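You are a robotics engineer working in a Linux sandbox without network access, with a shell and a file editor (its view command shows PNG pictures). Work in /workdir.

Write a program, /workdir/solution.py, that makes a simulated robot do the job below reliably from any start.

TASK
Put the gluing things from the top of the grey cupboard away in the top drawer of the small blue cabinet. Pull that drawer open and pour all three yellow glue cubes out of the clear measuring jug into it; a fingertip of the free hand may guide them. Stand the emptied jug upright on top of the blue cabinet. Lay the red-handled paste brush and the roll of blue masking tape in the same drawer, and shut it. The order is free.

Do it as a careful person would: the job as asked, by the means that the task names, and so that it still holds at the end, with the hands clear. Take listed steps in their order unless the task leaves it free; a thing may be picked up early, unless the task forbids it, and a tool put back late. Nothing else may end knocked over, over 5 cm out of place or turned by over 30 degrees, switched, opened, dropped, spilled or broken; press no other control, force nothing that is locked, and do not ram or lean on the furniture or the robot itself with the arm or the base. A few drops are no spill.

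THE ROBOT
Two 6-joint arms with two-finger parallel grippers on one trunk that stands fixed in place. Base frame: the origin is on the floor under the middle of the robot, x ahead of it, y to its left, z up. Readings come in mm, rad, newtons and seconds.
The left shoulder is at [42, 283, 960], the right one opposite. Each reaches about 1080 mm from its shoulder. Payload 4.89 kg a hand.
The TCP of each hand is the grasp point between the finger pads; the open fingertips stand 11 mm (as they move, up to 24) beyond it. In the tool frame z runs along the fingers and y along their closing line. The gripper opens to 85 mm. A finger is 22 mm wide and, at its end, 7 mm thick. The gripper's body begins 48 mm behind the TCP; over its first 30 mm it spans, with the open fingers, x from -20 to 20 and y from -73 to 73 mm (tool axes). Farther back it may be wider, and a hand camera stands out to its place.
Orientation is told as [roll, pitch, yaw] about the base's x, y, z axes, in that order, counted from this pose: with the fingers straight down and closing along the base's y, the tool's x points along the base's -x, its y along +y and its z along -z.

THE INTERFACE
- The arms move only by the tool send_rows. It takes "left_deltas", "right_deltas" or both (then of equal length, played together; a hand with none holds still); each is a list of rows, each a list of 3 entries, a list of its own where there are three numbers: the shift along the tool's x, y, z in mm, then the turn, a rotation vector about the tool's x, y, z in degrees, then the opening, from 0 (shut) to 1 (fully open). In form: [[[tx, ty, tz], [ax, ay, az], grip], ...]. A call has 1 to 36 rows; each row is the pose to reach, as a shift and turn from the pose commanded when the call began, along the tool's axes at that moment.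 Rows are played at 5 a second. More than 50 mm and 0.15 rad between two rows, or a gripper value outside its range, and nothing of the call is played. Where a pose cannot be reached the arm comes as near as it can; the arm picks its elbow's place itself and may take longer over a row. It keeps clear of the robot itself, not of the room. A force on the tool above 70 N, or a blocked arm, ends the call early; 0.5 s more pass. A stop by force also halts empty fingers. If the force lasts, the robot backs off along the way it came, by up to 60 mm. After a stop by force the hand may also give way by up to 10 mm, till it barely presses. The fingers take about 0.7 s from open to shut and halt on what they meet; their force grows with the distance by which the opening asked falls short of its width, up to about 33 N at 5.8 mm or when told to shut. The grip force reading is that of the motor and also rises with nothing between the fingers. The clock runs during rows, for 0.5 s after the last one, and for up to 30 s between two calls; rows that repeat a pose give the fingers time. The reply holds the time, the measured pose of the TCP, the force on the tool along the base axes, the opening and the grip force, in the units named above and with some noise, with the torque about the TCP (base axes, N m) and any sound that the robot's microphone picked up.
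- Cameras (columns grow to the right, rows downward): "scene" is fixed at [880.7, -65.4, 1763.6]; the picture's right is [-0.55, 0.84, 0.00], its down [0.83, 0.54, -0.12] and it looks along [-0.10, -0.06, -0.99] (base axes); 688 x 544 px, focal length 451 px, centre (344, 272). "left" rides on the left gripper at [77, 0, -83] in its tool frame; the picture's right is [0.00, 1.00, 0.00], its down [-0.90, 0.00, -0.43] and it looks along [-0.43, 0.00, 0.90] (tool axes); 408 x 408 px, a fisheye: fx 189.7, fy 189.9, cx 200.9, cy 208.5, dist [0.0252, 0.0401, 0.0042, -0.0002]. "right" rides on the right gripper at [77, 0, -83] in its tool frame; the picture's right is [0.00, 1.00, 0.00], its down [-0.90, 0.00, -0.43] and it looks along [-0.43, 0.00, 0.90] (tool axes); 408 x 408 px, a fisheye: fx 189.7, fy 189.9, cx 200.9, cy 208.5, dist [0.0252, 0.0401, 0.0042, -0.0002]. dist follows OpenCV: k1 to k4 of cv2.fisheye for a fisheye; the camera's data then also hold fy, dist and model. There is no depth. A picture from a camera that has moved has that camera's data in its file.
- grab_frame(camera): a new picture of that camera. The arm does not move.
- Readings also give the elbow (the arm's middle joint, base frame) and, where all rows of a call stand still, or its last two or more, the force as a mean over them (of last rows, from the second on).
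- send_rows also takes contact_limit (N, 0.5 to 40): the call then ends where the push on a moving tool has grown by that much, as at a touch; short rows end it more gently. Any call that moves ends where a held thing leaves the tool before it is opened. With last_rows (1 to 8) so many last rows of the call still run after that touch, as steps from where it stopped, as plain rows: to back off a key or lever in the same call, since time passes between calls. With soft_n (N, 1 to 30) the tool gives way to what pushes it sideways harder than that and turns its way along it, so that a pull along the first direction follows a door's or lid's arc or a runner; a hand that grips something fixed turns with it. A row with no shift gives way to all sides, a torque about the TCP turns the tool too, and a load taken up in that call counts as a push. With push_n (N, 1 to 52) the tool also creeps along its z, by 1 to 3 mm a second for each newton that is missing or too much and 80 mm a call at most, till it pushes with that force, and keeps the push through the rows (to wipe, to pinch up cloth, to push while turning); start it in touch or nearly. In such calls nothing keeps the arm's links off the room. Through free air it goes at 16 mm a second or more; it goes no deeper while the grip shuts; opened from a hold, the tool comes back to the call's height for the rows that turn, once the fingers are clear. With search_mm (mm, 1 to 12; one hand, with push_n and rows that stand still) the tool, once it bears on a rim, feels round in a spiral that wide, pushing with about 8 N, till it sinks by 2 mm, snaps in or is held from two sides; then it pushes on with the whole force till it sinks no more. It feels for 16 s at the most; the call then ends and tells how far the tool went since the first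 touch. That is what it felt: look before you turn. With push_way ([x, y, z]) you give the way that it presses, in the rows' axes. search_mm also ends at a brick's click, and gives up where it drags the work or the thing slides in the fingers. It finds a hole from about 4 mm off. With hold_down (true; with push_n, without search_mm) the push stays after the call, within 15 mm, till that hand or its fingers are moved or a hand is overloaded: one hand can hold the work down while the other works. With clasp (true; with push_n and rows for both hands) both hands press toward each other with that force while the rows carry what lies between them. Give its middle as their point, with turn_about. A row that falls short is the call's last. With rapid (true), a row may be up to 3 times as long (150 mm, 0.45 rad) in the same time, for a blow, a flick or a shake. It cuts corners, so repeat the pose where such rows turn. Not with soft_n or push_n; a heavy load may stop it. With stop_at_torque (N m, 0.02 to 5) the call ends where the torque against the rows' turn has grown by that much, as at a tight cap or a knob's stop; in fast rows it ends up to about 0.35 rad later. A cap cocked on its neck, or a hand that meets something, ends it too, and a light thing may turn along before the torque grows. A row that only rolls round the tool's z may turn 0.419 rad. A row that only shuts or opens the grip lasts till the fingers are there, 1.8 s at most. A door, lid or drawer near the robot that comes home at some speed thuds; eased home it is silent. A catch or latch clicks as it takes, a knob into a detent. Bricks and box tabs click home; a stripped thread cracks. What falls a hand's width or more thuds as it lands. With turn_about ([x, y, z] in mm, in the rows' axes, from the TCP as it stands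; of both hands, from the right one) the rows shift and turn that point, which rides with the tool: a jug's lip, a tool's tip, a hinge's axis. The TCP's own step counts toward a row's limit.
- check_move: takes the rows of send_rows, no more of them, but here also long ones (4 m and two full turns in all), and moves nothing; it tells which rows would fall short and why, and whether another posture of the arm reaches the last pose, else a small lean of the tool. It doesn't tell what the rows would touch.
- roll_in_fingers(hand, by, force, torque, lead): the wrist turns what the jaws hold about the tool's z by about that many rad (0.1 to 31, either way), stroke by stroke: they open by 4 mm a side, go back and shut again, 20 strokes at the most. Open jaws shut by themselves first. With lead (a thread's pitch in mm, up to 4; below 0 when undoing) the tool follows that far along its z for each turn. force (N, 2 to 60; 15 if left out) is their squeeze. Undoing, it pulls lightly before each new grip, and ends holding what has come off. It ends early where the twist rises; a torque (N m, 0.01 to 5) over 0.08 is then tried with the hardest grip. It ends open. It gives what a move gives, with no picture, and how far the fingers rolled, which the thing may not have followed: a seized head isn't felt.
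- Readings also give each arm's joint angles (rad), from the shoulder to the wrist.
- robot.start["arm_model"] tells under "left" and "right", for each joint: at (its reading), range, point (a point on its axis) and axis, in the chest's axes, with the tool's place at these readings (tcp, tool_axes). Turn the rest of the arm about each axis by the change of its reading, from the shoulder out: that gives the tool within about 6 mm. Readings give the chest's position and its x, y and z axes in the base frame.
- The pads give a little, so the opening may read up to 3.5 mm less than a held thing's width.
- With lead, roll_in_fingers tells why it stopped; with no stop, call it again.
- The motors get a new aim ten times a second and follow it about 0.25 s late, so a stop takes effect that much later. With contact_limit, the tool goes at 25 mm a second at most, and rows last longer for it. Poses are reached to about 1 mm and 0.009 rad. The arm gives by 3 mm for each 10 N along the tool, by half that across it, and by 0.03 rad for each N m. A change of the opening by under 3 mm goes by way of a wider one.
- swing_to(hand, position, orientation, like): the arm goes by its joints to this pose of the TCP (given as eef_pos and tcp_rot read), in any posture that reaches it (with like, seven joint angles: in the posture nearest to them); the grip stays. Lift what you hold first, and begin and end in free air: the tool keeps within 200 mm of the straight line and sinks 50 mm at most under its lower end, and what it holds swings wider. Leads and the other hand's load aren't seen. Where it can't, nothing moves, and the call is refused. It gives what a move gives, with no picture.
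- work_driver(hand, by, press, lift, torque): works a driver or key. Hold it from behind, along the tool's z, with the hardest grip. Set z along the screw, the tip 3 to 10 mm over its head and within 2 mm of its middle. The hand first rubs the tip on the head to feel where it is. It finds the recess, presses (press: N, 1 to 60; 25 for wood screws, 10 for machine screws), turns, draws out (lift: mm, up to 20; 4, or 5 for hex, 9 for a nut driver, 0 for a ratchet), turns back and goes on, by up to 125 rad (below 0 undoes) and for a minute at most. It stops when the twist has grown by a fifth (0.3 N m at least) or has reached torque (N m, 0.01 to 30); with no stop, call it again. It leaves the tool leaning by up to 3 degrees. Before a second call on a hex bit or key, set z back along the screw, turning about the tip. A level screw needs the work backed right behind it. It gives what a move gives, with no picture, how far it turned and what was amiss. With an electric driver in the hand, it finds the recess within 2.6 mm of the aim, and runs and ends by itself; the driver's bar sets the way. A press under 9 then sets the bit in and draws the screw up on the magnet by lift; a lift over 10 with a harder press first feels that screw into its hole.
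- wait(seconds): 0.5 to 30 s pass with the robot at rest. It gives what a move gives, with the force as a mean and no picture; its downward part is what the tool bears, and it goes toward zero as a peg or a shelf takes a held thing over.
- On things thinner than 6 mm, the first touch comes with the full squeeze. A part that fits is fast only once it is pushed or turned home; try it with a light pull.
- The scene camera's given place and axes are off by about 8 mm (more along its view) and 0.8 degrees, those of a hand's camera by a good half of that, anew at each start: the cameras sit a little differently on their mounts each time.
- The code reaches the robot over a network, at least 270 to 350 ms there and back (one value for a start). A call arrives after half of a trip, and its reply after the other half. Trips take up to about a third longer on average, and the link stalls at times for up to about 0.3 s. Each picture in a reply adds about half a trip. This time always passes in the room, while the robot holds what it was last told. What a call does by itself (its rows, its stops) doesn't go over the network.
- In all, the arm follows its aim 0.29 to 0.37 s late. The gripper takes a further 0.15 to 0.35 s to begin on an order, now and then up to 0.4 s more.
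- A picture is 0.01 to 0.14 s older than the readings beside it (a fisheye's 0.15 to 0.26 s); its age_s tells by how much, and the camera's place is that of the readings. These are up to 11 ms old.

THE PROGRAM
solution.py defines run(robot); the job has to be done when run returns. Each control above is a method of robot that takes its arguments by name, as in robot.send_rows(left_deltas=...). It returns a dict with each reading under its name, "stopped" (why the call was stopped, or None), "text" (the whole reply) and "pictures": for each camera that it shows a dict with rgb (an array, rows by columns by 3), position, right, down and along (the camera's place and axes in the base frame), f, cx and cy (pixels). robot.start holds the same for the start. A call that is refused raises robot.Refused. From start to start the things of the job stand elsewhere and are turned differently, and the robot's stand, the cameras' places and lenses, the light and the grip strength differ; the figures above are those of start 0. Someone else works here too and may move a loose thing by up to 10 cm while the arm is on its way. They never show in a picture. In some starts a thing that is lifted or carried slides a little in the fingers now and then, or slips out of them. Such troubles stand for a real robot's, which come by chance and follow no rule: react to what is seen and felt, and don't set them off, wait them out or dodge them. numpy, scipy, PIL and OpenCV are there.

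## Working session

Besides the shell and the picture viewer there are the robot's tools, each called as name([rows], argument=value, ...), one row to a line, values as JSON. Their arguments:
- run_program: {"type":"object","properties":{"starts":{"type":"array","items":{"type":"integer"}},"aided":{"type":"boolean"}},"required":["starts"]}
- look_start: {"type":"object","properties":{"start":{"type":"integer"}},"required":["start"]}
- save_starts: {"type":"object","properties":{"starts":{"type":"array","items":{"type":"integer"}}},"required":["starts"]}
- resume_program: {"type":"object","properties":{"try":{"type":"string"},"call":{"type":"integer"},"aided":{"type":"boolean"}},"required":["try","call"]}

Start 0 reads:
t: 0.0
left_eef_pos: [577.0, 217.0, 1122.2]
left_tcp_rot: [0.0, 0.0, 0.0]
left_contact_force: [0.8, -0.1, 0.4]
left_wrist_torque: [0.01, 0.0, -0.02]
left_grip_width: 85.0
left_gripper_force: 0.0
left_joint angles: [0.131, 0.112, 0.0, 1.504, 1.618, 1.571, 0.131]
left_elbow: [104.6, 406.0, 1379.9]
right_eef_pos: [528.0, -188.3, 1045.6]
right_tcp_rot: [0.0, 0.0, 0.0]
right_contact_force: [0.2, -0.9, 0.4]
right_wrist_torque: [-0.03, 0.01, 0.01]
right_grip_width: 85.1
right_gripper_force: 0.1
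right_joint angles: [0.201, 0.058, 0.0, 1.761, 1.82, 1.571, 0.201]
right_elbow: [83.1, -408.1, 1387.5]
chest position: [0.1, 0.1, 959.9]
chest axes: [[1.0, 0.0, 0.0], [0.0, 1.0, 0.0], [0.0, 0.0, 1.0]]
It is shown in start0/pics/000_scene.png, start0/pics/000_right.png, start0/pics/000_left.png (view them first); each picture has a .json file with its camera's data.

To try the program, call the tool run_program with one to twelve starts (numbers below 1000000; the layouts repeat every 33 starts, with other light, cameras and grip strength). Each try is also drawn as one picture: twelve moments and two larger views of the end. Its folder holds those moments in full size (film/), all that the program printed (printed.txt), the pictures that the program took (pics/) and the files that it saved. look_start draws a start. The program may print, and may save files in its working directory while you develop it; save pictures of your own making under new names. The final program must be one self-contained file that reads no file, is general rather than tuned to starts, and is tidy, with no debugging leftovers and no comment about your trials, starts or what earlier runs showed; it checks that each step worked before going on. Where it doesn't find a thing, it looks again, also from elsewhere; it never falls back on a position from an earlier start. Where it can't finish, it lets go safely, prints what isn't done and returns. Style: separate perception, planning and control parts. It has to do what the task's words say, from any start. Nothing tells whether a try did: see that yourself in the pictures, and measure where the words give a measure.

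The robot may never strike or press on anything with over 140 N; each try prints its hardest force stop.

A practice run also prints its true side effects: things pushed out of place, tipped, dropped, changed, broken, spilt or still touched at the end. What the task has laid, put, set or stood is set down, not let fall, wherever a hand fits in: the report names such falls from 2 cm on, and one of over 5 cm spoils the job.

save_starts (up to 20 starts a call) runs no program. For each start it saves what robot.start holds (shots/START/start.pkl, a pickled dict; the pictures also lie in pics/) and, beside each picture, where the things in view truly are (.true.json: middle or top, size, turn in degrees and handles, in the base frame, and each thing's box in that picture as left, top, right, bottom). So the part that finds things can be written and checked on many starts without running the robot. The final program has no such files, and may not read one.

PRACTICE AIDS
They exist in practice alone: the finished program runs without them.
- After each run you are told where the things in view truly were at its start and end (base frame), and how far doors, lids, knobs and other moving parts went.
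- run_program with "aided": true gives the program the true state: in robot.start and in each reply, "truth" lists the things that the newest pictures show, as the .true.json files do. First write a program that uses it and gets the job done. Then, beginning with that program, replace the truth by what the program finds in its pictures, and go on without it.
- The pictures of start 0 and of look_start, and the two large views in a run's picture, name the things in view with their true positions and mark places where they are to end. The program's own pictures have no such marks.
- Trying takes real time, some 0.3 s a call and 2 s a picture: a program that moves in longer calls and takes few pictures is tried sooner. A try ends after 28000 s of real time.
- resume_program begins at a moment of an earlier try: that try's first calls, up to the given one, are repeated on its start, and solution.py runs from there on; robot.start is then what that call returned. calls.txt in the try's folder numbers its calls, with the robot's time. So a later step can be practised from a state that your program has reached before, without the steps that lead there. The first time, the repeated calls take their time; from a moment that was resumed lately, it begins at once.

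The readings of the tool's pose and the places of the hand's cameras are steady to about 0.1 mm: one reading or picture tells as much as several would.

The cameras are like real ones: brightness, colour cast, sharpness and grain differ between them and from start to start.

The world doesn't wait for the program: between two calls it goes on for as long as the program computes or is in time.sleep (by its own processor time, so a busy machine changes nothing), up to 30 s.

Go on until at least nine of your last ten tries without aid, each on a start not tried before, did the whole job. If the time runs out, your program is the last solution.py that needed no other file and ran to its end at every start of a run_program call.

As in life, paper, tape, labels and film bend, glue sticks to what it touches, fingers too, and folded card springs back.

```bash
cd /workdir; ls -laR . | head -50; cat start0/pics/*.json; nproc; free -g; python3 -c "import cv2, numpy, scipy; print(cv2.__version__, numpy.__version__, scipy.__version__)"; python3 --version; pip list 2>/dev/null
```

```text
.:
total 16
drwxr-xr-x  4 agent agent 4096 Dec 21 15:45 .
drwxr-xr-x 22 root  root  4096 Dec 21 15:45 ..
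drwxr-xr-x  2 agent agent 4096 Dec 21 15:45 pics
drwxr-xr-x  3 agent agent 4096 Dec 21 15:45 start0

./pics:
total 8
drwxr-xr-x 2 agent agent 4096 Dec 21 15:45 .
drwxr-xr-x 4 agent agent 4096 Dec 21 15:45 ..

./start0:
total 12
drwxr-xr-x 3 agent agent 4096 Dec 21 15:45 .
drwxr-xr-x 4 agent agent 4096 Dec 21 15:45 ..
drwxr-xr-x 2 agent agent 4096 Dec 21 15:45 pics

./start0/pics:
total 856
drwxr-xr-x 2 agent agent   4096 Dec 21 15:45 .
drwxr-xr-x 3 agent agent   4096 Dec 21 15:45 ..
-rw-r--r-- 1 agent agent    270 Jan  1  1970 000_left.json
-rw-r--r-- 1 agent agent 202968 Jan  1  1970 000_left.png
-rw-r--r-- 1 agent agent    271 Jan  1  1970 000_right.json
-rw-r--r-- 1 agent agent 204202 Jan  1  1970 000_right.png
-rw-r--r-- 1 agent agent    195 Jan  1  1970 000_scene.json
-rw-r--r-- 1 agent agent 445524 Jan  1  1970 000_scene.png
{"position": [500.3, 215.8, 1206.4], "right": [0.0003, 1.0, -0.0026], "down": [0.9022, 0.0009, 0.4315], "along": [0.4315, -0.0025, -0.9022], "f": 189.7, "cx": 200.9, "cy": 208.5, "fy": 189.9, "dist": [0.0252, 0.0401, 0.0042, -0.0002], "model": "fisheye", "age_s": 0.171}{"position": [451.6, -188.9, 1129.2], "right": [0.0005, 1.0, -0.0025], "down": [0.9023, 0.0006, 0.4311], "along": [0.4311, -0.0025, -0.9023], "f": 189.7, "cx": 200.9, "cy": 208.5, "fy": 189.9, "dist": [0.0252, 0.0401, 0.0042, -0.0002], "model": "fisheye", "age_s": 0.228}{"position": [880.7, -65.4, 1763.6], "right": [-0.5473, 0.8369, 0.0], "down": [0.8311, 0.5435, -0.1179], "along": [-0.0987, -0.0645, -0.993], "f": 450.6, "cx": 344.0, "cy": 272.0, "age_s": 0.076}2
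               total        used        free      shared  buff/cache   available
Mem:               3           0           3           0           0           3
Swap:              0           0           0
4.12.0 2.3.5 1.16.1
Python 3.13.15
```

View /workdir/start0/pics/000_scene.png

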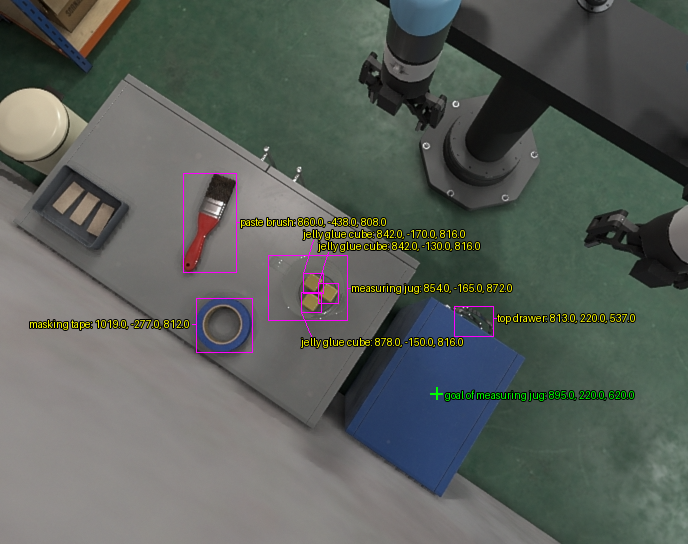

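View /workdir/start0/pics/000_right.png

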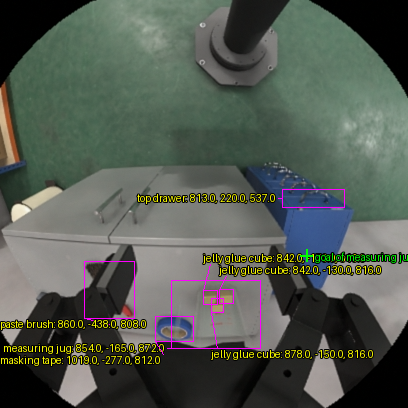

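View /workdir/start0/pics/000_left.png

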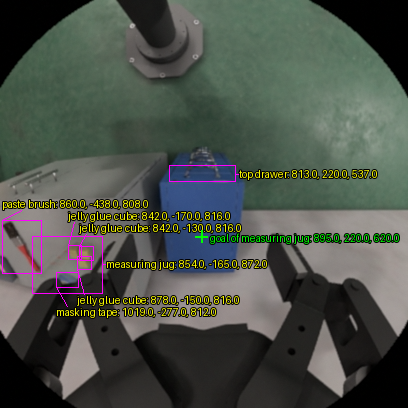

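save_starts(starts=[0,1,2,3,4,5,6,7,8,9,10,11,12,13,14,15,16,17,18,19])

```text
shots/0: start.pkl, pics/000_scene.true.json, pics/000_right.true.json, pics/000_left.true.json
shots/1: start.pkl, pics/000_scene.true.json, pics/000_right.true.json, pics/000_left.true.json
shots/2: start.pkl, pics/000_scene.true.json, pics/000_right.true.json, pics/000_left.true.json
shots/3: start.pkl, pics/000_scene.true.json, pics/000_right.true.json, pics/000_left.true.json
shots/4: start.pkl, pics/000_scene.true.json, pics/000_right.true.json, pics/000_left.true.json
shots/5: start.pkl, pics/000_scene.true.json, pics/000_right.true.json, pics/000_left.true.json
shots/6: start.pkl, pics/000_scene.true.json, pics/000_right.true.json, pics/000_left.true.json
shots/7: start.pkl, pics/000_scene.true.json, pics/000_right.true.json, pics/000_left.true.json
shots/8: start.pkl, pics/000_scene.true.json, pics/000_right.true.json, pics/000_left.true.json
shots/9: start.pkl, pics/000_scene.true.json, pics/000_right.true.json, pics/000_left.true.json
shots/10: start.pkl, pics/000_scene.true.json, pics/000_right.true.json, pics/000_left.true.json
shots/11: start.pkl, pics/000_scene.true.json, pics/000_right.true.json, pics/000_left.true.json
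shots/12: start.pkl, pics/000_scene.true.json, pics/000_right.true.json, pics/000_left.true.json
shots/13: start.pkl, pics/000_scene.true.json, pics/000_right.true.json, pics/000_left.true.json
shots/14: start.pkl, pics/000_scene.true.json, pics/000_right.true.json, pics/000_left.true.json
shots/15: start.pkl, pics/000_scene.true.json, pics/000_right.true.json, pics/000_left.true.json
shots/16: start.pkl, pics/000_scene.true.json, pics/000_right.true.json, pics/000_left.true.json
shots/17: start.pkl, pics/000_scene.true.json, pics/000_right.true.json, pics/000_left.true.json
shots/18: start.pkl, pics/000_scene.true.json, pics/000_right.true.json, pics/000_left.true.json
shots/19: start.pkl, pics/000_scene.true.json, pics/000_right.true.json, pics/000_left.true.json
```

```bash
cd /workdir; ls -R shots/0; cat shots/0/pics/000_scene.true.json; python3 -c "
import pickle
d=pickle.load(open('shots/0/start.pkl','rb'))
for k,v in d.items():
    if k=='pictures':
        for c,p in v.items():
            print(c,{a:(b if a!='rgb' else b.shape) for a,b in p.items()})
    else: print(k,':',v)
"
```

```text
shots/0:
pics
start.pkl

shots/0/pics:
000_left.json
000_left.png
000_left.true.json
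000_right.json
000_right.png
000_right.true.json
000_scene.json
000_scene.png
000_scene.true.json
{"time_s": 0.0, "things": [{"name": "top drawer", "centre": [813.0, 220.0, 537.0], "handles": [[655.0, 220.0, 552.0]], "moves": "slides", "axis": [-1.0, 0.0, 0.0], "now": 0.0, "shut_open": [0.0, 315.0], "box": [454, 306, 493, 336]}, {"name": "measuring jug", "centre": [854.0, -165.0, 872.0], "size": [173.0, 120.0, 145.0], "yaw": -90.0, "tilt": 0, "foot_top_z": [800.0, 945.0], "handles": [[854.0, -245.0, 880.0]], "box": [268, 255, 347, 320]}, {"name": "jelly glue cube", "centre": [842.0, -130.0, 816.0], "size": [32.0, 32.0, 24.0], "yaw": 90.0, "tilt": 0, "foot_top_z": [804.0, 828.0], "box": [318, 283, 338, 303]}, {"name": "jelly glue cube", "centre": [842.0, -170.0, 816.0], "size": [32.0, 32.0, 24.0], "yaw": 90.0, "tilt": 0, "foot_top_z": [804.0, 828.0], "box": [303, 273, 323, 293]}, {"name": "jelly glue cube", "centre": [878.0, -150.0, 816.0], "size": [32.0, 32.0, 24.0], "yaw": 90.0, "tilt": 0, "foot_top_z": [804.0, 828.0], "box": [301, 292, 321, 312]}, {"name": "drawer cabinet top", "top": [895.0, 220.0, 620.0], "size": [256.0, 376.0], "yaw": -90.0}, {"name": "paste brush", "centre": [860.0, -438.0, 808.0], "size": [220.0, 51.0, 17.0], "yaw": -167.0, "tilt": 0, "foot_top_z": [800.0, 817.0], "handles": [[923.0, -423.0, 808.0]], "box": [183, 173, 236, 272]}, {"name": "masking tape", "centre": [1019.0, -277.0, 812.0], "size": [112.0, 112.0, 25.0], "yaw": 149.0, "tilt": 0, "foot_top_z": [800.0, 825.0], "box": [196, 298, 252, 352]}]}stopped : None
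text : t: 0.0
left_eef_pos: [577.0, 217.0, 1122.2]
left_tcp_rot: [0.0, 0.0, 0.0]
left_contact_force: [0.8, -0.1, 0.4]
left_wrist_torque: [0.01, 0.0, -0.02]
left_grip_width: 85.0
left_gripper_force: 0.0
left_joint angles: [0.131, 0.112, 0.0, 1.504, 1.618, 1.571, 0.131]
left_elbow: [104.6, 406.0, 1379.9]
right_eef_pos: [528.0, -188.3, 1045.6]
right_tcp_rot: [0.0, 0.0, 0.0]
right_contact_force: [0.2, -0.9, 0.4]
right_wrist_torque: [-0.03, 0.01, 0.01]
right_grip_width: 85.1
right_gripper_force: 0.1
right_joint angles: [0.201, 0.058, 0.0, 1.761, 1.82, 1.571, 0.201]
right_elbow: [83.1, -408.1, 1387.5]
chest position: [0.1, 0.1, 959.9]
chest axes: [[1.0, 0.0, 0.0], [0.0, 1.0, 0.0], [0.0, 0.0, 1.0]]
t : 0.0
left_eef_pos : [577.0, 217.0, 1122.2]
left_tcp_rot : [0.0, 0.0, 0.0]
left_contact_force : [0.8, -0.1, 0.4]
left_wrist_torque : [0.01, 0.0, -0.02]
left_grip_width : 85.0
left_gripper_force : 0.0
left_joint angles : [0.131, 0.112, 0.0, 1.504, 1.618, 1.571, 0.131]
left_elbow : [104.6, 406.0, 1379.9]
right_eef_pos : [528.0, -188.3, 1045.6]
right_tcp_rot : [0.0, 0.0, 0.0]
right_contact_force : [0.2, -0.9, 0.4]
right_wrist_torque : [-0.03, 0.01, 0.01]
right_grip_width : 85.1
right_gripper_force : 0.1
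right_joint angles : [0.201, 0.058, 0.0, 1.761, 1.82, 1.571, 0.201]
right_elbow : [83.1, -408.1, 1387.5]
chest position : [0.1, 0.1, 959.9]
chest axes : [[1.0, 0.0, 0.0], [0.0, 1.0, 0.0], [0.0, 0.0, 1.0]]
scene {'position': array([ 880.7,  -65.4, 1763.6]), 'right': array([-0.5473,  0.8369,  0.    ]), 'down': array([ 0.8311,  0.5435, -0.1179]), 'along': array([-0.0987, -0.0645, -0.993 ]), 'f': 450.6, 'cx': 344.0, 'cy': 272.0, 'age_s': 0.076, 'rgb': (544, 688, 3)}
right {'position': array([ 451.6, -188.9, 1129.2]), 'right': array([ 5.0e-04,  1.0e+00, -2.5e-03]), 'down': array([9.023e-01, 6.000e-04, 4.311e-01]), 'along': array([ 0.4311, -0.0025, -0.9023]), 'f': 189.7, 'cx': 200.9, 'cy': 208.5, 'fy': 189.9, 'dist': array([ 0.0252,  0.0401,  0.0042, -0.0002]), 'model': 'fisheye', 'age_s': 0.228, 'rgb': (408, 408, 3)}
left {'position': array([ 500.3,  215.8, 1206.4]), 'right': array([ 3.0e-04,  1.0e+00, -2.6e-03]), 'down': array([9.022e-01, 9.000e-04, 4.315e-01]), 'along': array([ 0.4315, -0.0025, -0.9022]), 'f': 189.7, 'cx': 200.9, 'cy': 208.5, 'fy': 189.9, 'dist': array([ 0.0252,  0.0401,  0.0042, -0.0002]), 'model': 'fisheye', 'age_s': 0.171, 'rgb': (408, 408, 3)}
arm_model : {'left': {'at': [0.13038, 0.11153, 0.0, 1.50517, 1.61705, 1.57045, 0.13073], 'range': [[-2.96706, 2.96706], [-1.65806, 1.95477], [0.0, 0.0], [0.03491, 2.86234], [-1.15192, 4.76475], [-2.96706, 2.96706], [-3.05433, 3.05433]], 'point': [[60.0, 420.0, 0.0], [42.1, 283.2, 0.0], [42.1, 283.2, 0.0], [106.0, 406.9, 422.4], [494.3, 356.0, 404.4], [477.8, 230.1, 404.4], [577.0, 217.0, 304.4]], 'axis': [[0.0, 0.0, -1.0], [0.1301, 0.9915, 0.0], [0.0, 0.0, 0.0], [0.1301, 0.9915, 0.0], [-0.1301, -0.9915, 0.0], [0.9915, -0.1301, 0.0003], [-0.0003, 0.0003, 1.0]], 'slides': [False, False, False, False, False, False, False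], 'tcp': [577.0, 217.0, 162.3], 'tool_axes': [[-1.0, -0.0003, -0.0003], [-0.0003, 1.0, -0.0003], [0.0003, -0.0003, -1.0]]}, 'right': {'at': [0.20019, 0.05829, 0.0, 1.76139, 1.81968, 1.5708, 0.20019], 'range': [[-2.96706, 2.96706], [-1.65806, 1.95477], [0.0, 0.0], [0.03491, 2.86234], [-1.15192, 4.76475], [-2.96706, 2.96706], [-3.05433, 3.05433]], 'point': [[60.0, -420.0, 0.0], [32.6, -284.8, 0.0], [32.6, -284.8, 0.0], [82.9, -408.2, 424.3], [455.2, -332.7, 327.7], [430.0, -208.2, 327.7], [528.0, -188.3, 227.8]], 'axis': [[0.0, 0.0, 1.0], [-0.1988, 0.98, 0.0], [0.0, 0.0, 0.0], [-0.1988, 0.98, 0.0], [0.1988, -0.98, 0.0], [-0.98, -0.1988, 0.0], [0.0, 0.0, -1.0]], 'slides': [False, False, False, False, False, False, False], 'tcp': [528.0, -188.3, 85.7], 'tool_axes': [[-1.0, 0.0, 0.0], [0.0, 1.0, 0.0], [0.0, 0.0, -1.0]]}}
```

```bash
cd /workdir; mkdir -p dev; cat > dev/mont.py <<'E'
import sys,cv2,numpy as np
def mont(files,out,cols,scale=1.0,labels=None):
    ims=[cv2.imread(f) if isinstance(f,str) else f for f in files]
    ims=[cv2.resize(i,None,fx=scale,fy=scale,interpolation=cv2.INTER_AREA if scale<1 else cv2.INTER_CUBIC) for i in ims]
    h=max(i.shape[0] for i in ims);w=max(i.shape[1] for i in ims)
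    rows=(len(ims)+cols-1)//cols
    M=np.zeros((rows*h,cols*w,3),np.uint8)
    for k,i in enumerate(ims):
        r,c=divmod(k,cols)
        i=i.copy()
        if labels: cv2.putText(i,str(labels[k]),(5,18),0,0.55,(0,255,255),1,cv2.LINE_AA)
        M[r*h:r*h+i.shape[0],c*w:c*w+i.shape[1]]=i
    cv2.imwrite(out,M)
if __name__=='__main__':
    mont(sys.argv[4:],sys.argv[1],int(sys.argv[2]),float(sys.argv[3]),[f.split('/')[-1] for f in sys.argv[4:]])
E
python3 -c "
import sys; sys.path.insert(0,'dev')
from mont import mont
mont([f'shots/{i}/pics/000_scene.png' for i in range(0,9)],'dev/m1.png',3,0.85,list(range(9)))
mont([f'shots/{i}/pics/000_scene.png' for i in range(9,20)],'dev/m2.png',4,0.7,list(range(9,20)))
"
```

```text
(no output)
```

View /workdir/dev/m1.png

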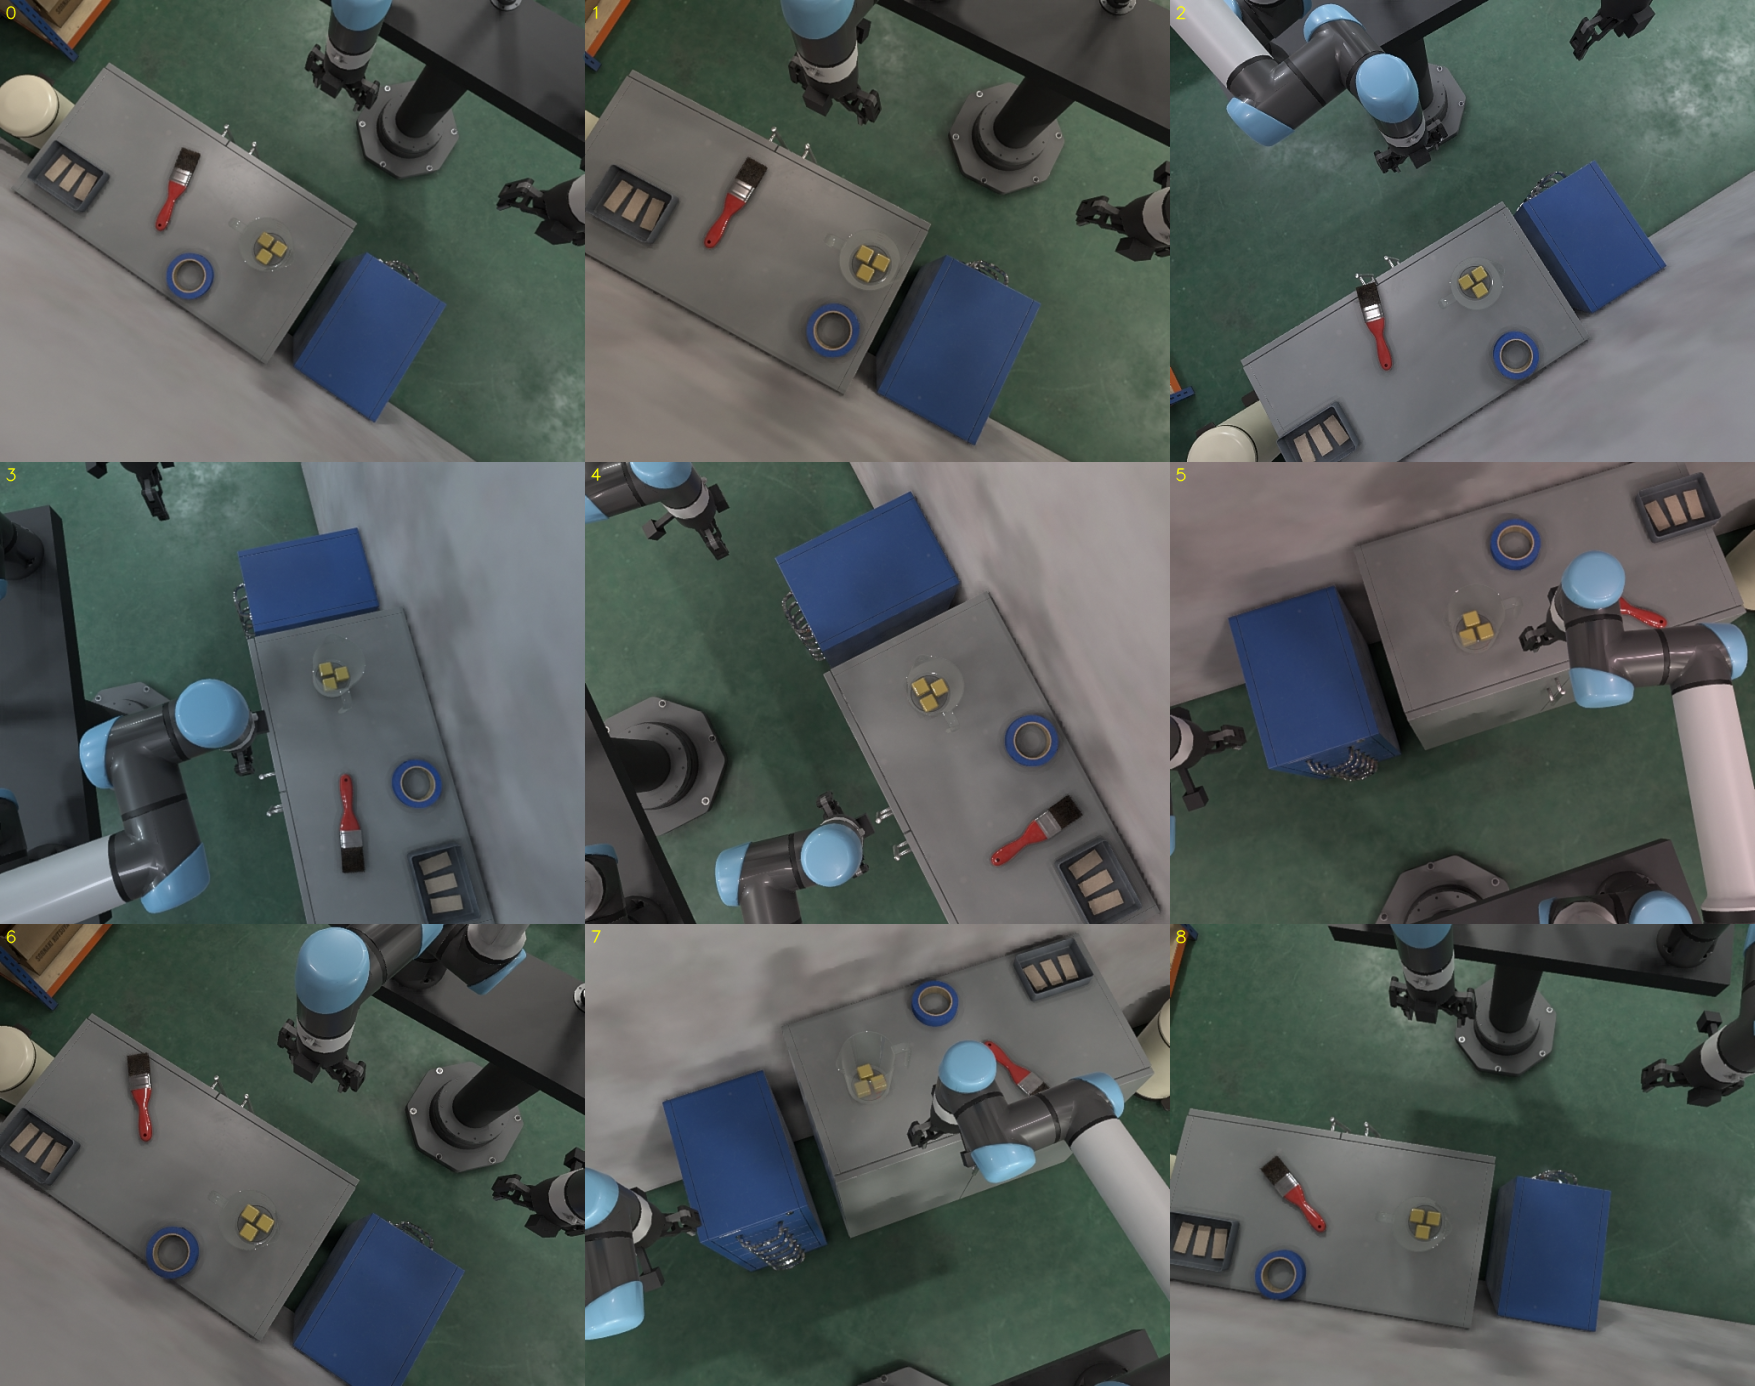

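View /workdir/dev/m2.png

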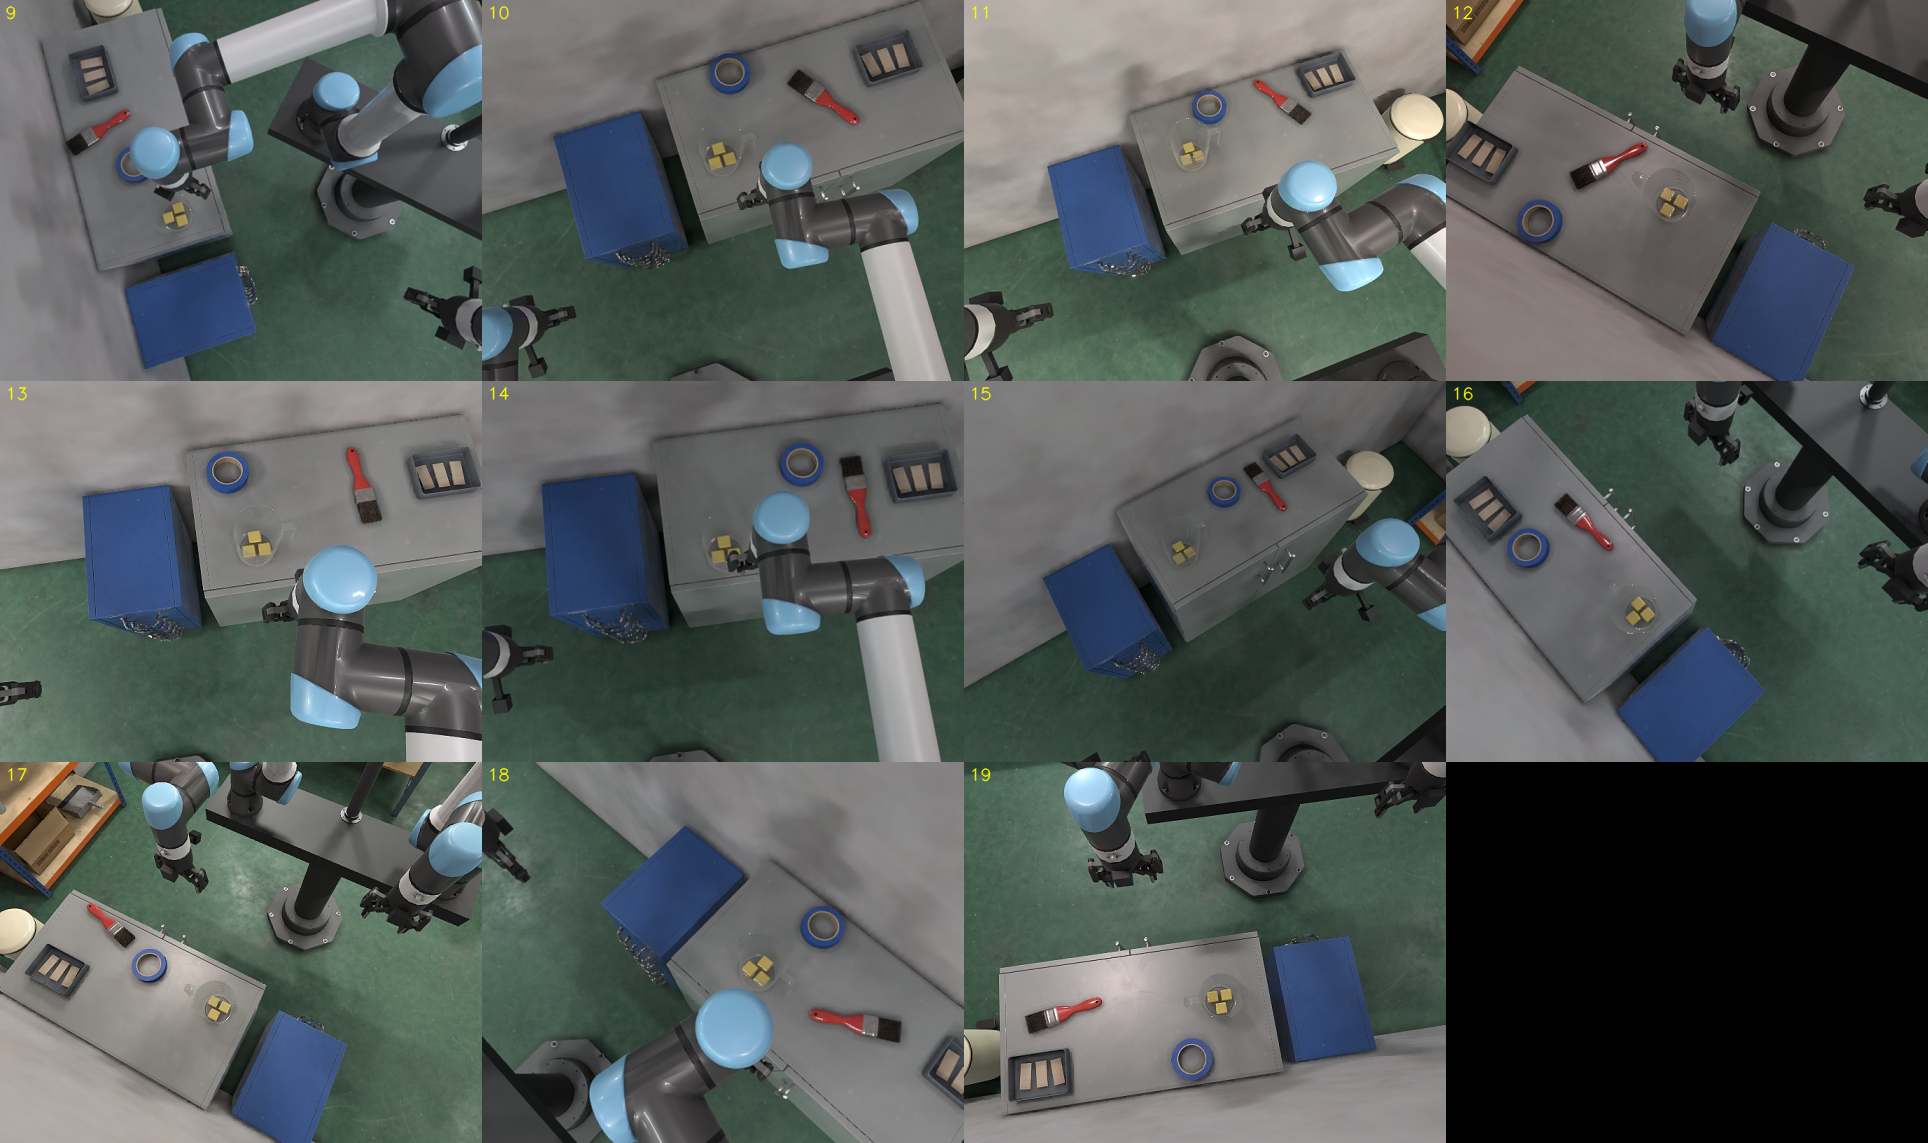

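```bash
cd /workdir; cat > dev/tab.py <<'E'
import json,pickle,sys,glob
for i in sorted(int(p.split('/')[1]) for p in glob.glob('shots/*')):
    T={}
    for c in ('scene','left','right'):
        for t in json.load(open(f'shots/{i}/pics/000_{c}.true.json'))['things']: T.setdefault(t['name'],t)
    d=pickle.load(open(f'shots/{i}/start.pkl','rb'))
    f=lambda v:[int(x) for x in v]
    dr=T['top drawer'];ca=T['drawer cabinet top'];j=T['measuring jug'];b=T['paste brush'];t=T['masking tape']
    print(i,'drw',f(dr['handles'][0]),dr['axis'][:2],dr['shut_open'][1],'cab',f(ca['top']),f(ca['size']),'| jug',f(j['centre']),j['yaw'],f(j['size']),j['foot_top_z'][0],'| br',f(b['centre']),b['yaw'],f(b['size']),'| tp',f(t['centre']),f(t['size']),[n for n in T if n not in('top drawer','drawer cabinet top','measuring jug','paste brush','masking tape','jelly glue cube')], f(d['chest position']))
E
python3 dev/tab.py
```

```text
0 drw [655, 220, 552] [-1.0, 0.0] 315.0 cab [895, 220, 620] [256, 376] | jug [854, -165, 872] -90.0 [173, 120, 145] 800.0 | br [860, -438, 808] -167.0 [220, 51, 17] | tp [1019, -277, 812] [112, 112, 25] [] [0, 0, 959]
1 drw [605, 70, 552] [-1.0, 0.0] 315.0 cab [845, 70, 620] [256, 376] | jug [770, -246, 872] -90.0 [173, 120, 145] 800.0 | br [793, -569, 808] 179.0 [220, 51, 17] | tp [934, -236, 812] [112, 112, 25] [] [0, 0, 960]
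2 drw [705, 170, 552] [-1.0, 0.0] 315.0 cab [945, 170, 620] [256, 376] | jug [870, -244, 872] -90.0 [173, 120, 145] 800.0 | br [832, -503, 808] 165.0 [220, 51, 17] | tp [1078, -237, 812] [112, 112, 25] [] [0, 0, 960]
3 drw [605, 270, 552] [-1.0, 0.0] 315.0 cab [845, 270, 620] [256, 376] | jug [816, -115, 872] -90.0 [173, 120, 145] 800.0 | br [772, -455, 808] -99.0 [220, 51, 17] | tp [951, -400, 812] [112, 112, 25] [] [0, 0, 960]
4 drw [655, 120, 552] [-1.0, 0.0] 315.0 cab [895, 120, 620] [256, 376] | jug [868, -265, 872] -90.0 [173, 120, 145] 800.0 | br [932, -627, 808] 7.0 [220, 51, 17] | tp [1019, -446, 812] [112, 112, 25] [] [0, 0, 960]
5 drw [555, 120, 552] [-1.0, 0.0] 315.0 cab [795, 120, 620] [256, 376] | jug [720, -317, 872] -90.0 [173, 120, 145] 800.0 | br [677, -625, 808] 49.0 [220, 51, 17] | tp [882, -452, 812] [112, 112, 25] [] [0, 0, 959]
6 drw [605, -30, 552] [-1.0, 0.0] 315.0 cab [845, -30, 620] [256, 376] | jug [840, -415, 872] -90.0 [173, 120, 145] 800.0 | br [735, -801, 808] -138.0 [220, 51, 17] | tp [993, -519, 812] [112, 112, 25] [] [0, 0, 960]
7 drw [655, 170, 552] [-1.0, 0.0] 315.0 cab [895, 170, 620] [256, 376] | jug [877, -215, 872] -90.0 [173, 120, 145] 800.0 | br [777, -541, 808] -158.0 [220, 51, 17] | tp [1020, -422, 812] [112, 112, 25] [] [0, 0, 959]
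8 drw [705, 220, 552] [-1.0, 0.0] 315.0 cab [945, 220, 620] [256, 376] | jug [914, -165, 872] -90.0 [173, 120, 145] 800.0 | br [900, -478, 808] -130.0 [220, 51, 17] | tp [1090, -470, 812] [112, 112, 25] [] [0, 0, 959]
9 drw [654, -343, 552] [-0.71, 0.71] 315.0 cab [824, -513, 620] [256, 376] | jug [542, -689, 872] -135.0 [173, 120, 145] 800.0 | br [428, -1033, 808] -28.0 [220, 51, 17] | tp [471, -873, 812] [112, 112, 25] [] [0, 0, 959]
10 drw [655, 20, 552] [-1.0, 0.0] 315.0 cab [895, 20, 620] [256, 376] | jug [820, -320, 872] -90.0 [173, 120, 145] 800.0 | br [895, -630, 808] 35.0 [220, 51, 17] | tp [1044, -402, 812] [112, 112, 25] [] [0, 0, 960]
11 drw [655, 270, 552] [-1.0, 0.0] 315.0 cab [895, 270, 620] [256, 376] | jug [879, -115, 872] -90.0 [173, 120, 145] 800.0 | br [973, -450, 808] -151.0 [220, 51, 17] | tp [1024, -211, 812] [112, 112, 25] [] [0, 0, 959]
12 drw [655, 220, 552] [-1.0, 0.0] 315.0 cab [895, 220, 620] [256, 376] | jug [820, -210, 872] -90.0 [173, 120, 145] 800.0 | br [805, -400, 808] -33.0 [220, 51, 17] | tp [1031, -477, 812] [112, 112, 25] [] [0, 0, 960]
13 drw [705, -30, 552] [-1.0, 0.0] 315.0 cab [945, -30, 620] [256, 376] | jug [836, -415, 872] -90.0 [173, 120, 145] 800.0 | br [969, -709, 808] -177.0 [220, 51, 17] | tp [1056, -356, 812] [112, 112, 25] [] [0, 0, 960]
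14 drw [655, 120, 552] [-1.0, 0.0] 315.0 cab [895, 120, 620] [256, 376] | jug [757, -264, 872] -90.0 [173, 120, 145] 800.0 | br [861, -612, 808] 0.0 [220, 51, 17] | tp [964, -481, 812] [112, 112, 25] [] [0, 0, 960]
15 drw [805, 370, 552] [-1.0, 0.0] 315.0 cab [1045, 370, 620] [256, 376] | jug [970, 22, 872] -90.0 [173, 120, 145] 800.0 | br [1041, -350, 808] 0.0 [220, 51, 17] | tp [1098, -208, 812] [112, 112, 25] [] [0, 0, 960]
16 drw [755, 320, 552] [-1.0, 0.0] 315.0 cab [995, 320, 620] [256, 376] | jug [920, 3, 872] -90.0 [173, 120, 145] 800.0 | br [868, -291, 808] -86.0 [220, 51, 17] | tp [1037, -341, 812] [112, 112, 25] [] [0, 0, 959]
17 drw [705, 220, 552] [-1.0, 0.0] 315.0 cab [945, 220, 620] [256, 376] | jug [870, -123, 872] -90.0 [173, 120, 145] 800.0 | br [782, -592, 808] 76.0 [220, 51, 17] | tp [848, -380, 812] [112, 112, 25] [] [0, 0, 960]
18 drw [605, 70, 552] [-1.0, 0.0] 315.0 cab [845, 70, 620] [256, 376] | jug [770, -361, 872] -90.0 [173, 120, 145] 800.0 | br [832, -609, 808] -60.0 [220, 51, 17] | tp [975, -392, 812] [112, 112, 25] [] [0, 0, 960]
19 drw [605, -30, 552] [-1.0, 0.0] 315.0 cab [845, -30, 620] [256, 376] | jug [821, -414, 872] -90.0 [173, 120, 145] 800.0 | br [790, -858, 808] -80.0 [220, 51, 17] | tp [972, -504, 812] [112, 112, 25] [] [0, 0, 960]
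```

save_starts(starts=[20,21,22,23,24,25,26,27,28,29,30,31,32,33,42,48,66,75,1000,5003])

```text
shots/20: start.pkl, pics/000_scene.true.json, pics/000_right.true.json, pics/000_left.true.json
shots/21: start.pkl, pics/000_scene.true.json, pics/000_right.true.json, pics/000_left.true.json
shots/22: start.pkl, pics/000_scene.true.json, pics/000_right.true.json, pics/000_left.true.json
shots/23: start.pkl, pics/000_scene.true.json, pics/000_right.true.json, pics/000_left.true.json
shots/24: start.pkl, pics/000_scene.true.json, pics/000_right.true.json, pics/000_left.true.json
shots/25: start.pkl, pics/000_scene.true.json, pics/000_right.true.json, pics/000_left.true.json
shots/26: start.pkl, pics/000_scene.true.json, pics/000_right.true.json, pics/000_left.true.json
shots/27: start.pkl, pics/000_scene.true.json, pics/000_right.true.json, pics/000_left.true.json
shots/28: start.pkl, pics/000_scene.true.json, pics/000_right.true.json, pics/000_left.true.json
shots/29: start.pkl, pics/000_scene.true.json, pics/000_right.true.json, pics/000_left.true.json
shots/30: start.pkl, pics/000_scene.true.json, pics/000_right.true.json, pics/000_left.true.json
shots/31: start.pkl, pics/000_scene.true.json, pics/000_right.true.json, pics/000_left.true.json
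shots/32: start.pkl, pics/000_scene.true.json, pics/000_right.true.json, pics/000_left.true.json
shots/33: start.pkl, pics/000_scene.true.json, pics/000_right.true.json, pics/000_left.true.json
shots/42: start.pkl, pics/000_scene.true.json, pics/000_right.true.json, pics/000_left.true.json
shots/48: start.pkl, pics/000_scene.true.json, pics/000_right.true.json, pics/000_left.true.json
shots/66: start.pkl, pics/000_scene.true.json, pics/000_right.true.json, pics/000_left.true.json
shots/75: start.pkl, pics/000_scene.true.json, pics/000_right.true.json, pics/000_left.true.json
shots/1000: start.pkl, pics/000_scene.true.json, pics/000_right.true.json, pics/000_left.true.json
shots/5003: start.pkl, pics/000_scene.true.json, pics/000_right.true.json, pics/000_left.true.json
```

```bash
cd /workdir; python3 dev/tab.py | tail -20 | sed 's/\[256, 376\]//; s/\[173, 120, 145\] 800.0//; s/\[220, 51, 17\]//; s/\[112, 112, 25\].*//'; python3 -c "
import sys; sys.path.insert(0,'dev')
from mont import mont
L=[20, 21, 22, 23, 24, 25, 26, 27, 28, 29, 30, 31, 32, 33, 42, 48]
mont([f'shots/{i}/pics/000_scene.png' for i in L],'dev/m2.png',4,0.7,L)
import pickle,glob,numpy as np
for i in sorted(int(p.split('/')[1]) for p in glob.glob('shots/*')):
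    d=pickle.load(open(f'shots/{i}/start.pkl','rb'))
    s=d['pictures']['scene'];l=d['pictures']['left']
    print(i,np.round(d['left_eef_pos']),d['left_tcp_rot'][2],np.round(d['right_eef_pos']),d['right_tcp_rot'][2],np.round(s['position']),round(s['f']),l['f'])
"
```

```text
20 drw [605, 220, 552] [-1.0, 0.0] 315.0 cab [845, 220, 620]  | jug [770, -112, 872] -90.0  | br [811, -449, 808] -36.0  | tp [971, -262, 812] 
21 drw [705, 270, 552] [-1.0, 0.0] 315.0 cab [945, 270, 620]  | jug [809, -115, 872] -90.0  | br [834, -320, 808] -169.0  | tp [1049, -424, 812] 
22 drw [655, 170, 552] [-1.0, 0.0] 315.0 cab [895, 170, 620]  | jug [820, -170, 872] -90.0  | br [775, -424, 808] 4.0  | tp [980, -259, 812] 
23 drw [655, 220, 552] [-1.0, 0.0] 315.0 cab [895, 220, 620]  | jug [772, -165, 872] -90.0  | br [860, -511, 808] 11.0  | tp [910, -287, 812] 
24 drw [505, 170, 552] [-1.0, 0.0] 315.0 cab [745, 170, 620]  | jug [670, -178, 872] -90.0  | br [625, -374, 808] 31.0  | tp [841, -157, 812] 
25 drw [654, -343, 552] [-0.71, 0.71] 315.0 cab [824, -513, 620]  | jug [527, -760, 872] -135.0  | br [370, -825, 808] -29.0  | tp [471, -1040, 812] 
26 drw [520, 194, 552] [-0.71, -0.71] 315.0 cab [689, 364, 620]  | jug [886, 62, 872] -45.0  | br [1029, -111, 808] -180.0  | tp [995, 241, 812] 
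27 drw [555, 120, 552] [-1.0, 0.0] 315.0 cab [795, 120, 620]  | jug [795, -264, 872] -90.0  | br [745, -589, 808] -13.0  | tp [915, -438, 812] 
28 drw [755, 320, 552] [-1.0, 0.0] 315.0 cab [995, 320, 620]  | jug [920, -104, 872] -90.0  | br [906, -455, 808] -177.0  | tp [1083, -331, 812] 
29 drw [655, 170, 552] [-1.0, 0.0] 315.0 cab [895, 170, 620]  | jug [820, -172, 872] -90.0  | br [802, -403, 808] -97.0  | tp [966, -370, 812] 
30 drw [605, 370, 552] [-1.0, 0.0] 315.0 cab [845, 370, 620]  | jug [770, -71, 872] -90.0  | br [689, -330, 808] 80.0  | tp [880, -383, 812] 
31 drw [619, -237, 552] [-0.71, 0.71] 315.0 cab [788, -407, 620]  | jug [484, -646, 872] -135.0  | br [257, -789, 808] 113.0  | tp [595, -788, 812] 
32 drw [705, 220, 552] [-1.0, 0.0] 315.0 cab [945, 220, 620]  | jug [835, -165, 872] -90.0  | br [1011, -462, 808] -153.0  | tp [1035, -198, 812] 
33 drw [655, 220, 552] [-1.0, 0.0] 315.0 cab [895, 220, 620]  | jug [854, -165, 872] -90.0  | br [860, -438, 808] -167.0  | tp [1019, -277, 812] 
42 drw [654, -343, 552] [-0.71, 0.71] 315.0 cab [824, -513, 620]  | jug [542, -688, 872] -135.0  | br [428, -1033, 808] -28.0  | tp [471, -873, 812] 
48 drw [805, 370, 552] [-1.0, 0.0] 315.0 cab [1045, 370, 620]  | jug [970, 22, 872] -90.0  | br [1041, -350, 808] 0.0  | tp [1098, -208, 812] 
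66 drw [655, 220, 552] [-1.0, 0.0] 315.0 cab [895, 220, 620]  | jug [854, -165, 872] -90.0  | br [860, -438, 808] -167.0  | tp [1019, -277, 812] 
75 drw [654, -343, 552] [-0.71, 0.71] 315.0 cab [824, -513, 620]  | jug [542, -688, 872] -135.0  | br [428, -1033, 808] -28.0  | tp [471, -873, 812] 
1000 drw [655, 20, 552] [-1.0, 0.0] 315.0 cab [895, 20, 620]  | jug [820, -320, 872] -90.0  | br [895, -630, 808] 35.0  | tp [1044, -402, 812] 
5003 drw [605, 220, 552] [-1.0, 0.0] 315.0 cab [845, 220, 620]  | jug [770, -112, 872] -90.0  | br [811, -449, 808] -36.0  | tp [971, -262, 812] 
0 [ 577.  217. 1122.] 0.0 [ 528. -188. 1046.] 0.0 [ 881.  -65. 1764.] 451 189.7
1 [ 551.  102. 1058.] 0.0 [ 577. -392. 1086.] 0.002 [ 816. -194. 1750.] 504 189.7
2 [ 600.  205. 1120.] 0.0 [ 578. -201. 1031.] 0.0 [ 848. -233. 1773.] 428 189.7
3 [ 522.  287. 1077.] 0.0 [ 590. -222. 1070.] 0.0 [ 655. -302. 1807.] 470 189.7
4 [ 615.  200. 1046.] 0.0 [ 592. -412. 1075.] 0.0 [ 707. -327. 2154.] 716 189.7
5 [ 577.  210. 1128.] 0.0 [ 584. -402. 1114.] 0.0 [ 362. -152. 2140.] 741 189.7
6 [ 561.    8. 1032.] 0.0 [ 572. -413. 1128.] 0.0 [ 833. -283. 1828.] 521 189.7
7 [ 596.  250. 1121.] 0.0 [ 625. -264. 1054.] 0.0 [ 326.  -19. 2070.] 696 189.7
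8 [ 600.  277. 1111.] 0.0 [ 535. -168. 1122.] 0.0 [ 874.  -67. 1826.] 481 189.7
9 [ 472.  -47. 1121.] 0.0 [ 477. -651. 1082.] 0.0 [ 541. -472. 1872.] 495 189.7
10 [ 535.  167. 1053.] 0.002 [ 636. -358. 1093.] 0.002 [ 482. -196. 2129.] 720 189.7
11 [ 537.  342. 1109.] 0.0 [ 567. -195. 1050.] 0.0 [ 470.    0. 1797.] 471 189.7
12 [ 661.  239. 1039.] 0.0 [ 615. -212. 1039.] 0.0 [ 963.  -52. 1813.] 546 189.7
13 [ 556.   73. 1099.] 0.0 [ 620. -440. 1082.] 0.0 [ 544. -316. 1771.] 560 189.7
14 [ 530.  184. 1059.] 0.0 [ 638. -309. 1120.] 0.0 [ 414. -196. 2096.] 747 189.7
15 [ 536.  413. 1092.] 0.0 [ 607. -156. 1042.] 0.0 [ 565.  202. 1767.] 455 189.7
16 [ 514.  330. 1129.] 0.0 [ 547. -122. 1080.] 0.0 [ 868.  144. 1806.] 496 189.7
17 [ 526.  194. 1113.] 0.0 [ 630. -326. 1055.] 0.0 [ 994.   33. 1809.] 437 189.7
18 [ 534.  172. 1050.] 0.0 [ 568. -427. 1111.] 0.0 [ 523. -446. 1766.] 548 189.7
19 [ 470.   66. 1122.] 0.002 [ 555. -568. 1127.] 0.0 [ 906. -455. 1874.] 501 189.7
20 [ 525.  197. 1096.] 0.0 [ 634. -165. 1054.] 0.0 [ 655. -216. 1778.] 476 189.7
21 [ 563.  275. 1101.] 0.0 [ 522. -205. 1037.] 0.0 [ 779. -364. 1756.] 533 189.7
22 [ 543.  258. 1078.] 0.0 [ 530. -182. 1049.] 0.0 [ 683.   -6. 1742.] 484 189.7
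23 [ 525.  196. 1082.] 0.0 [ 664. -267. 1076.] 0.0 [ 773.  -30. 1793.] 462 189.7
24 [ 537.  256. 1117.] 0.0 [ 522. -203. 1032.] 0.0 [ 587. -339. 1707.] 563 189.7
25 [ 560.  -27. 1065.] 0.0 [ 395. -556. 1080.] 0.0 [ 475. -696. 1872.] 661 189.7
26 [ 518.  377. 1047.] 0.0 [ 554.  -86. 1126.] 0.0 [ 767.  235. 1779.] 598 189.7
27 [ 545.  130. 1085.] 0.002 [ 522. -311. 1108.] 0.0 [ 381. -180. 1751.] 517 189.7
28 [ 717.  330. 1022.] 0.0 [ 602. -217. 1113.] 0.0 [1055.  203. 1760.] 454 189.7
29 [ 670.  354. 1092.] 0.0 [ 636. -242. 1071.] 0.0 [ 767. -145. 1779.] 691 189.7
30 [ 516.  374. 1066.] 0.0 [ 549. -114. 1050.] 0.0 [ 861. -157. 1783.] 483 189.7
31 [ 558.  -56. 1065.] 0.0 [ 421. -632. 1115.] 0.0 [ 646. -222. 1729.] 486 189.7
32 [ 611.  271. 1049.] 0.0 [ 521. -207. 1079.] 0.0 [ 660. -288. 1788.] 548 189.7
33 [ 546.  244. 1093.] 0.0 [ 553. -244. 1128.] 0.0 [ 918.  -98. 1757.] 457 189.7
42 [ 560.  -24. 1091.] 0.0 [ 438. -626. 1073.] 0.0 [ 527. -196. 2186.] 615 189.7
48 [ 534.  289. 1130.] 0.0 [ 586. -188. 1097.] 0.0 [ 597.  156. 1742.] 442 189.7
66 [ 573.  249. 1120.] 0.0 [ 589. -188. 1048.] 0.0 [ 805. -291. 1745.] 474 189.7
75 [ 556.  -73. 1090.] 0.0 [ 465. -549. 1030.] 0.0 [ 600. -450. 1852.] 445 189.7
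1000 [ 547.  124. 1070.] 0.002 [ 514. -395. 1125.] 0.002 [ 601.  -47. 1744.] 404 189.7
5003 [ 604.  296. 1072.] 0.0 [ 556. -240. 1041.] 0.0 [ 723.  161. 1753.] 455 189.7
```

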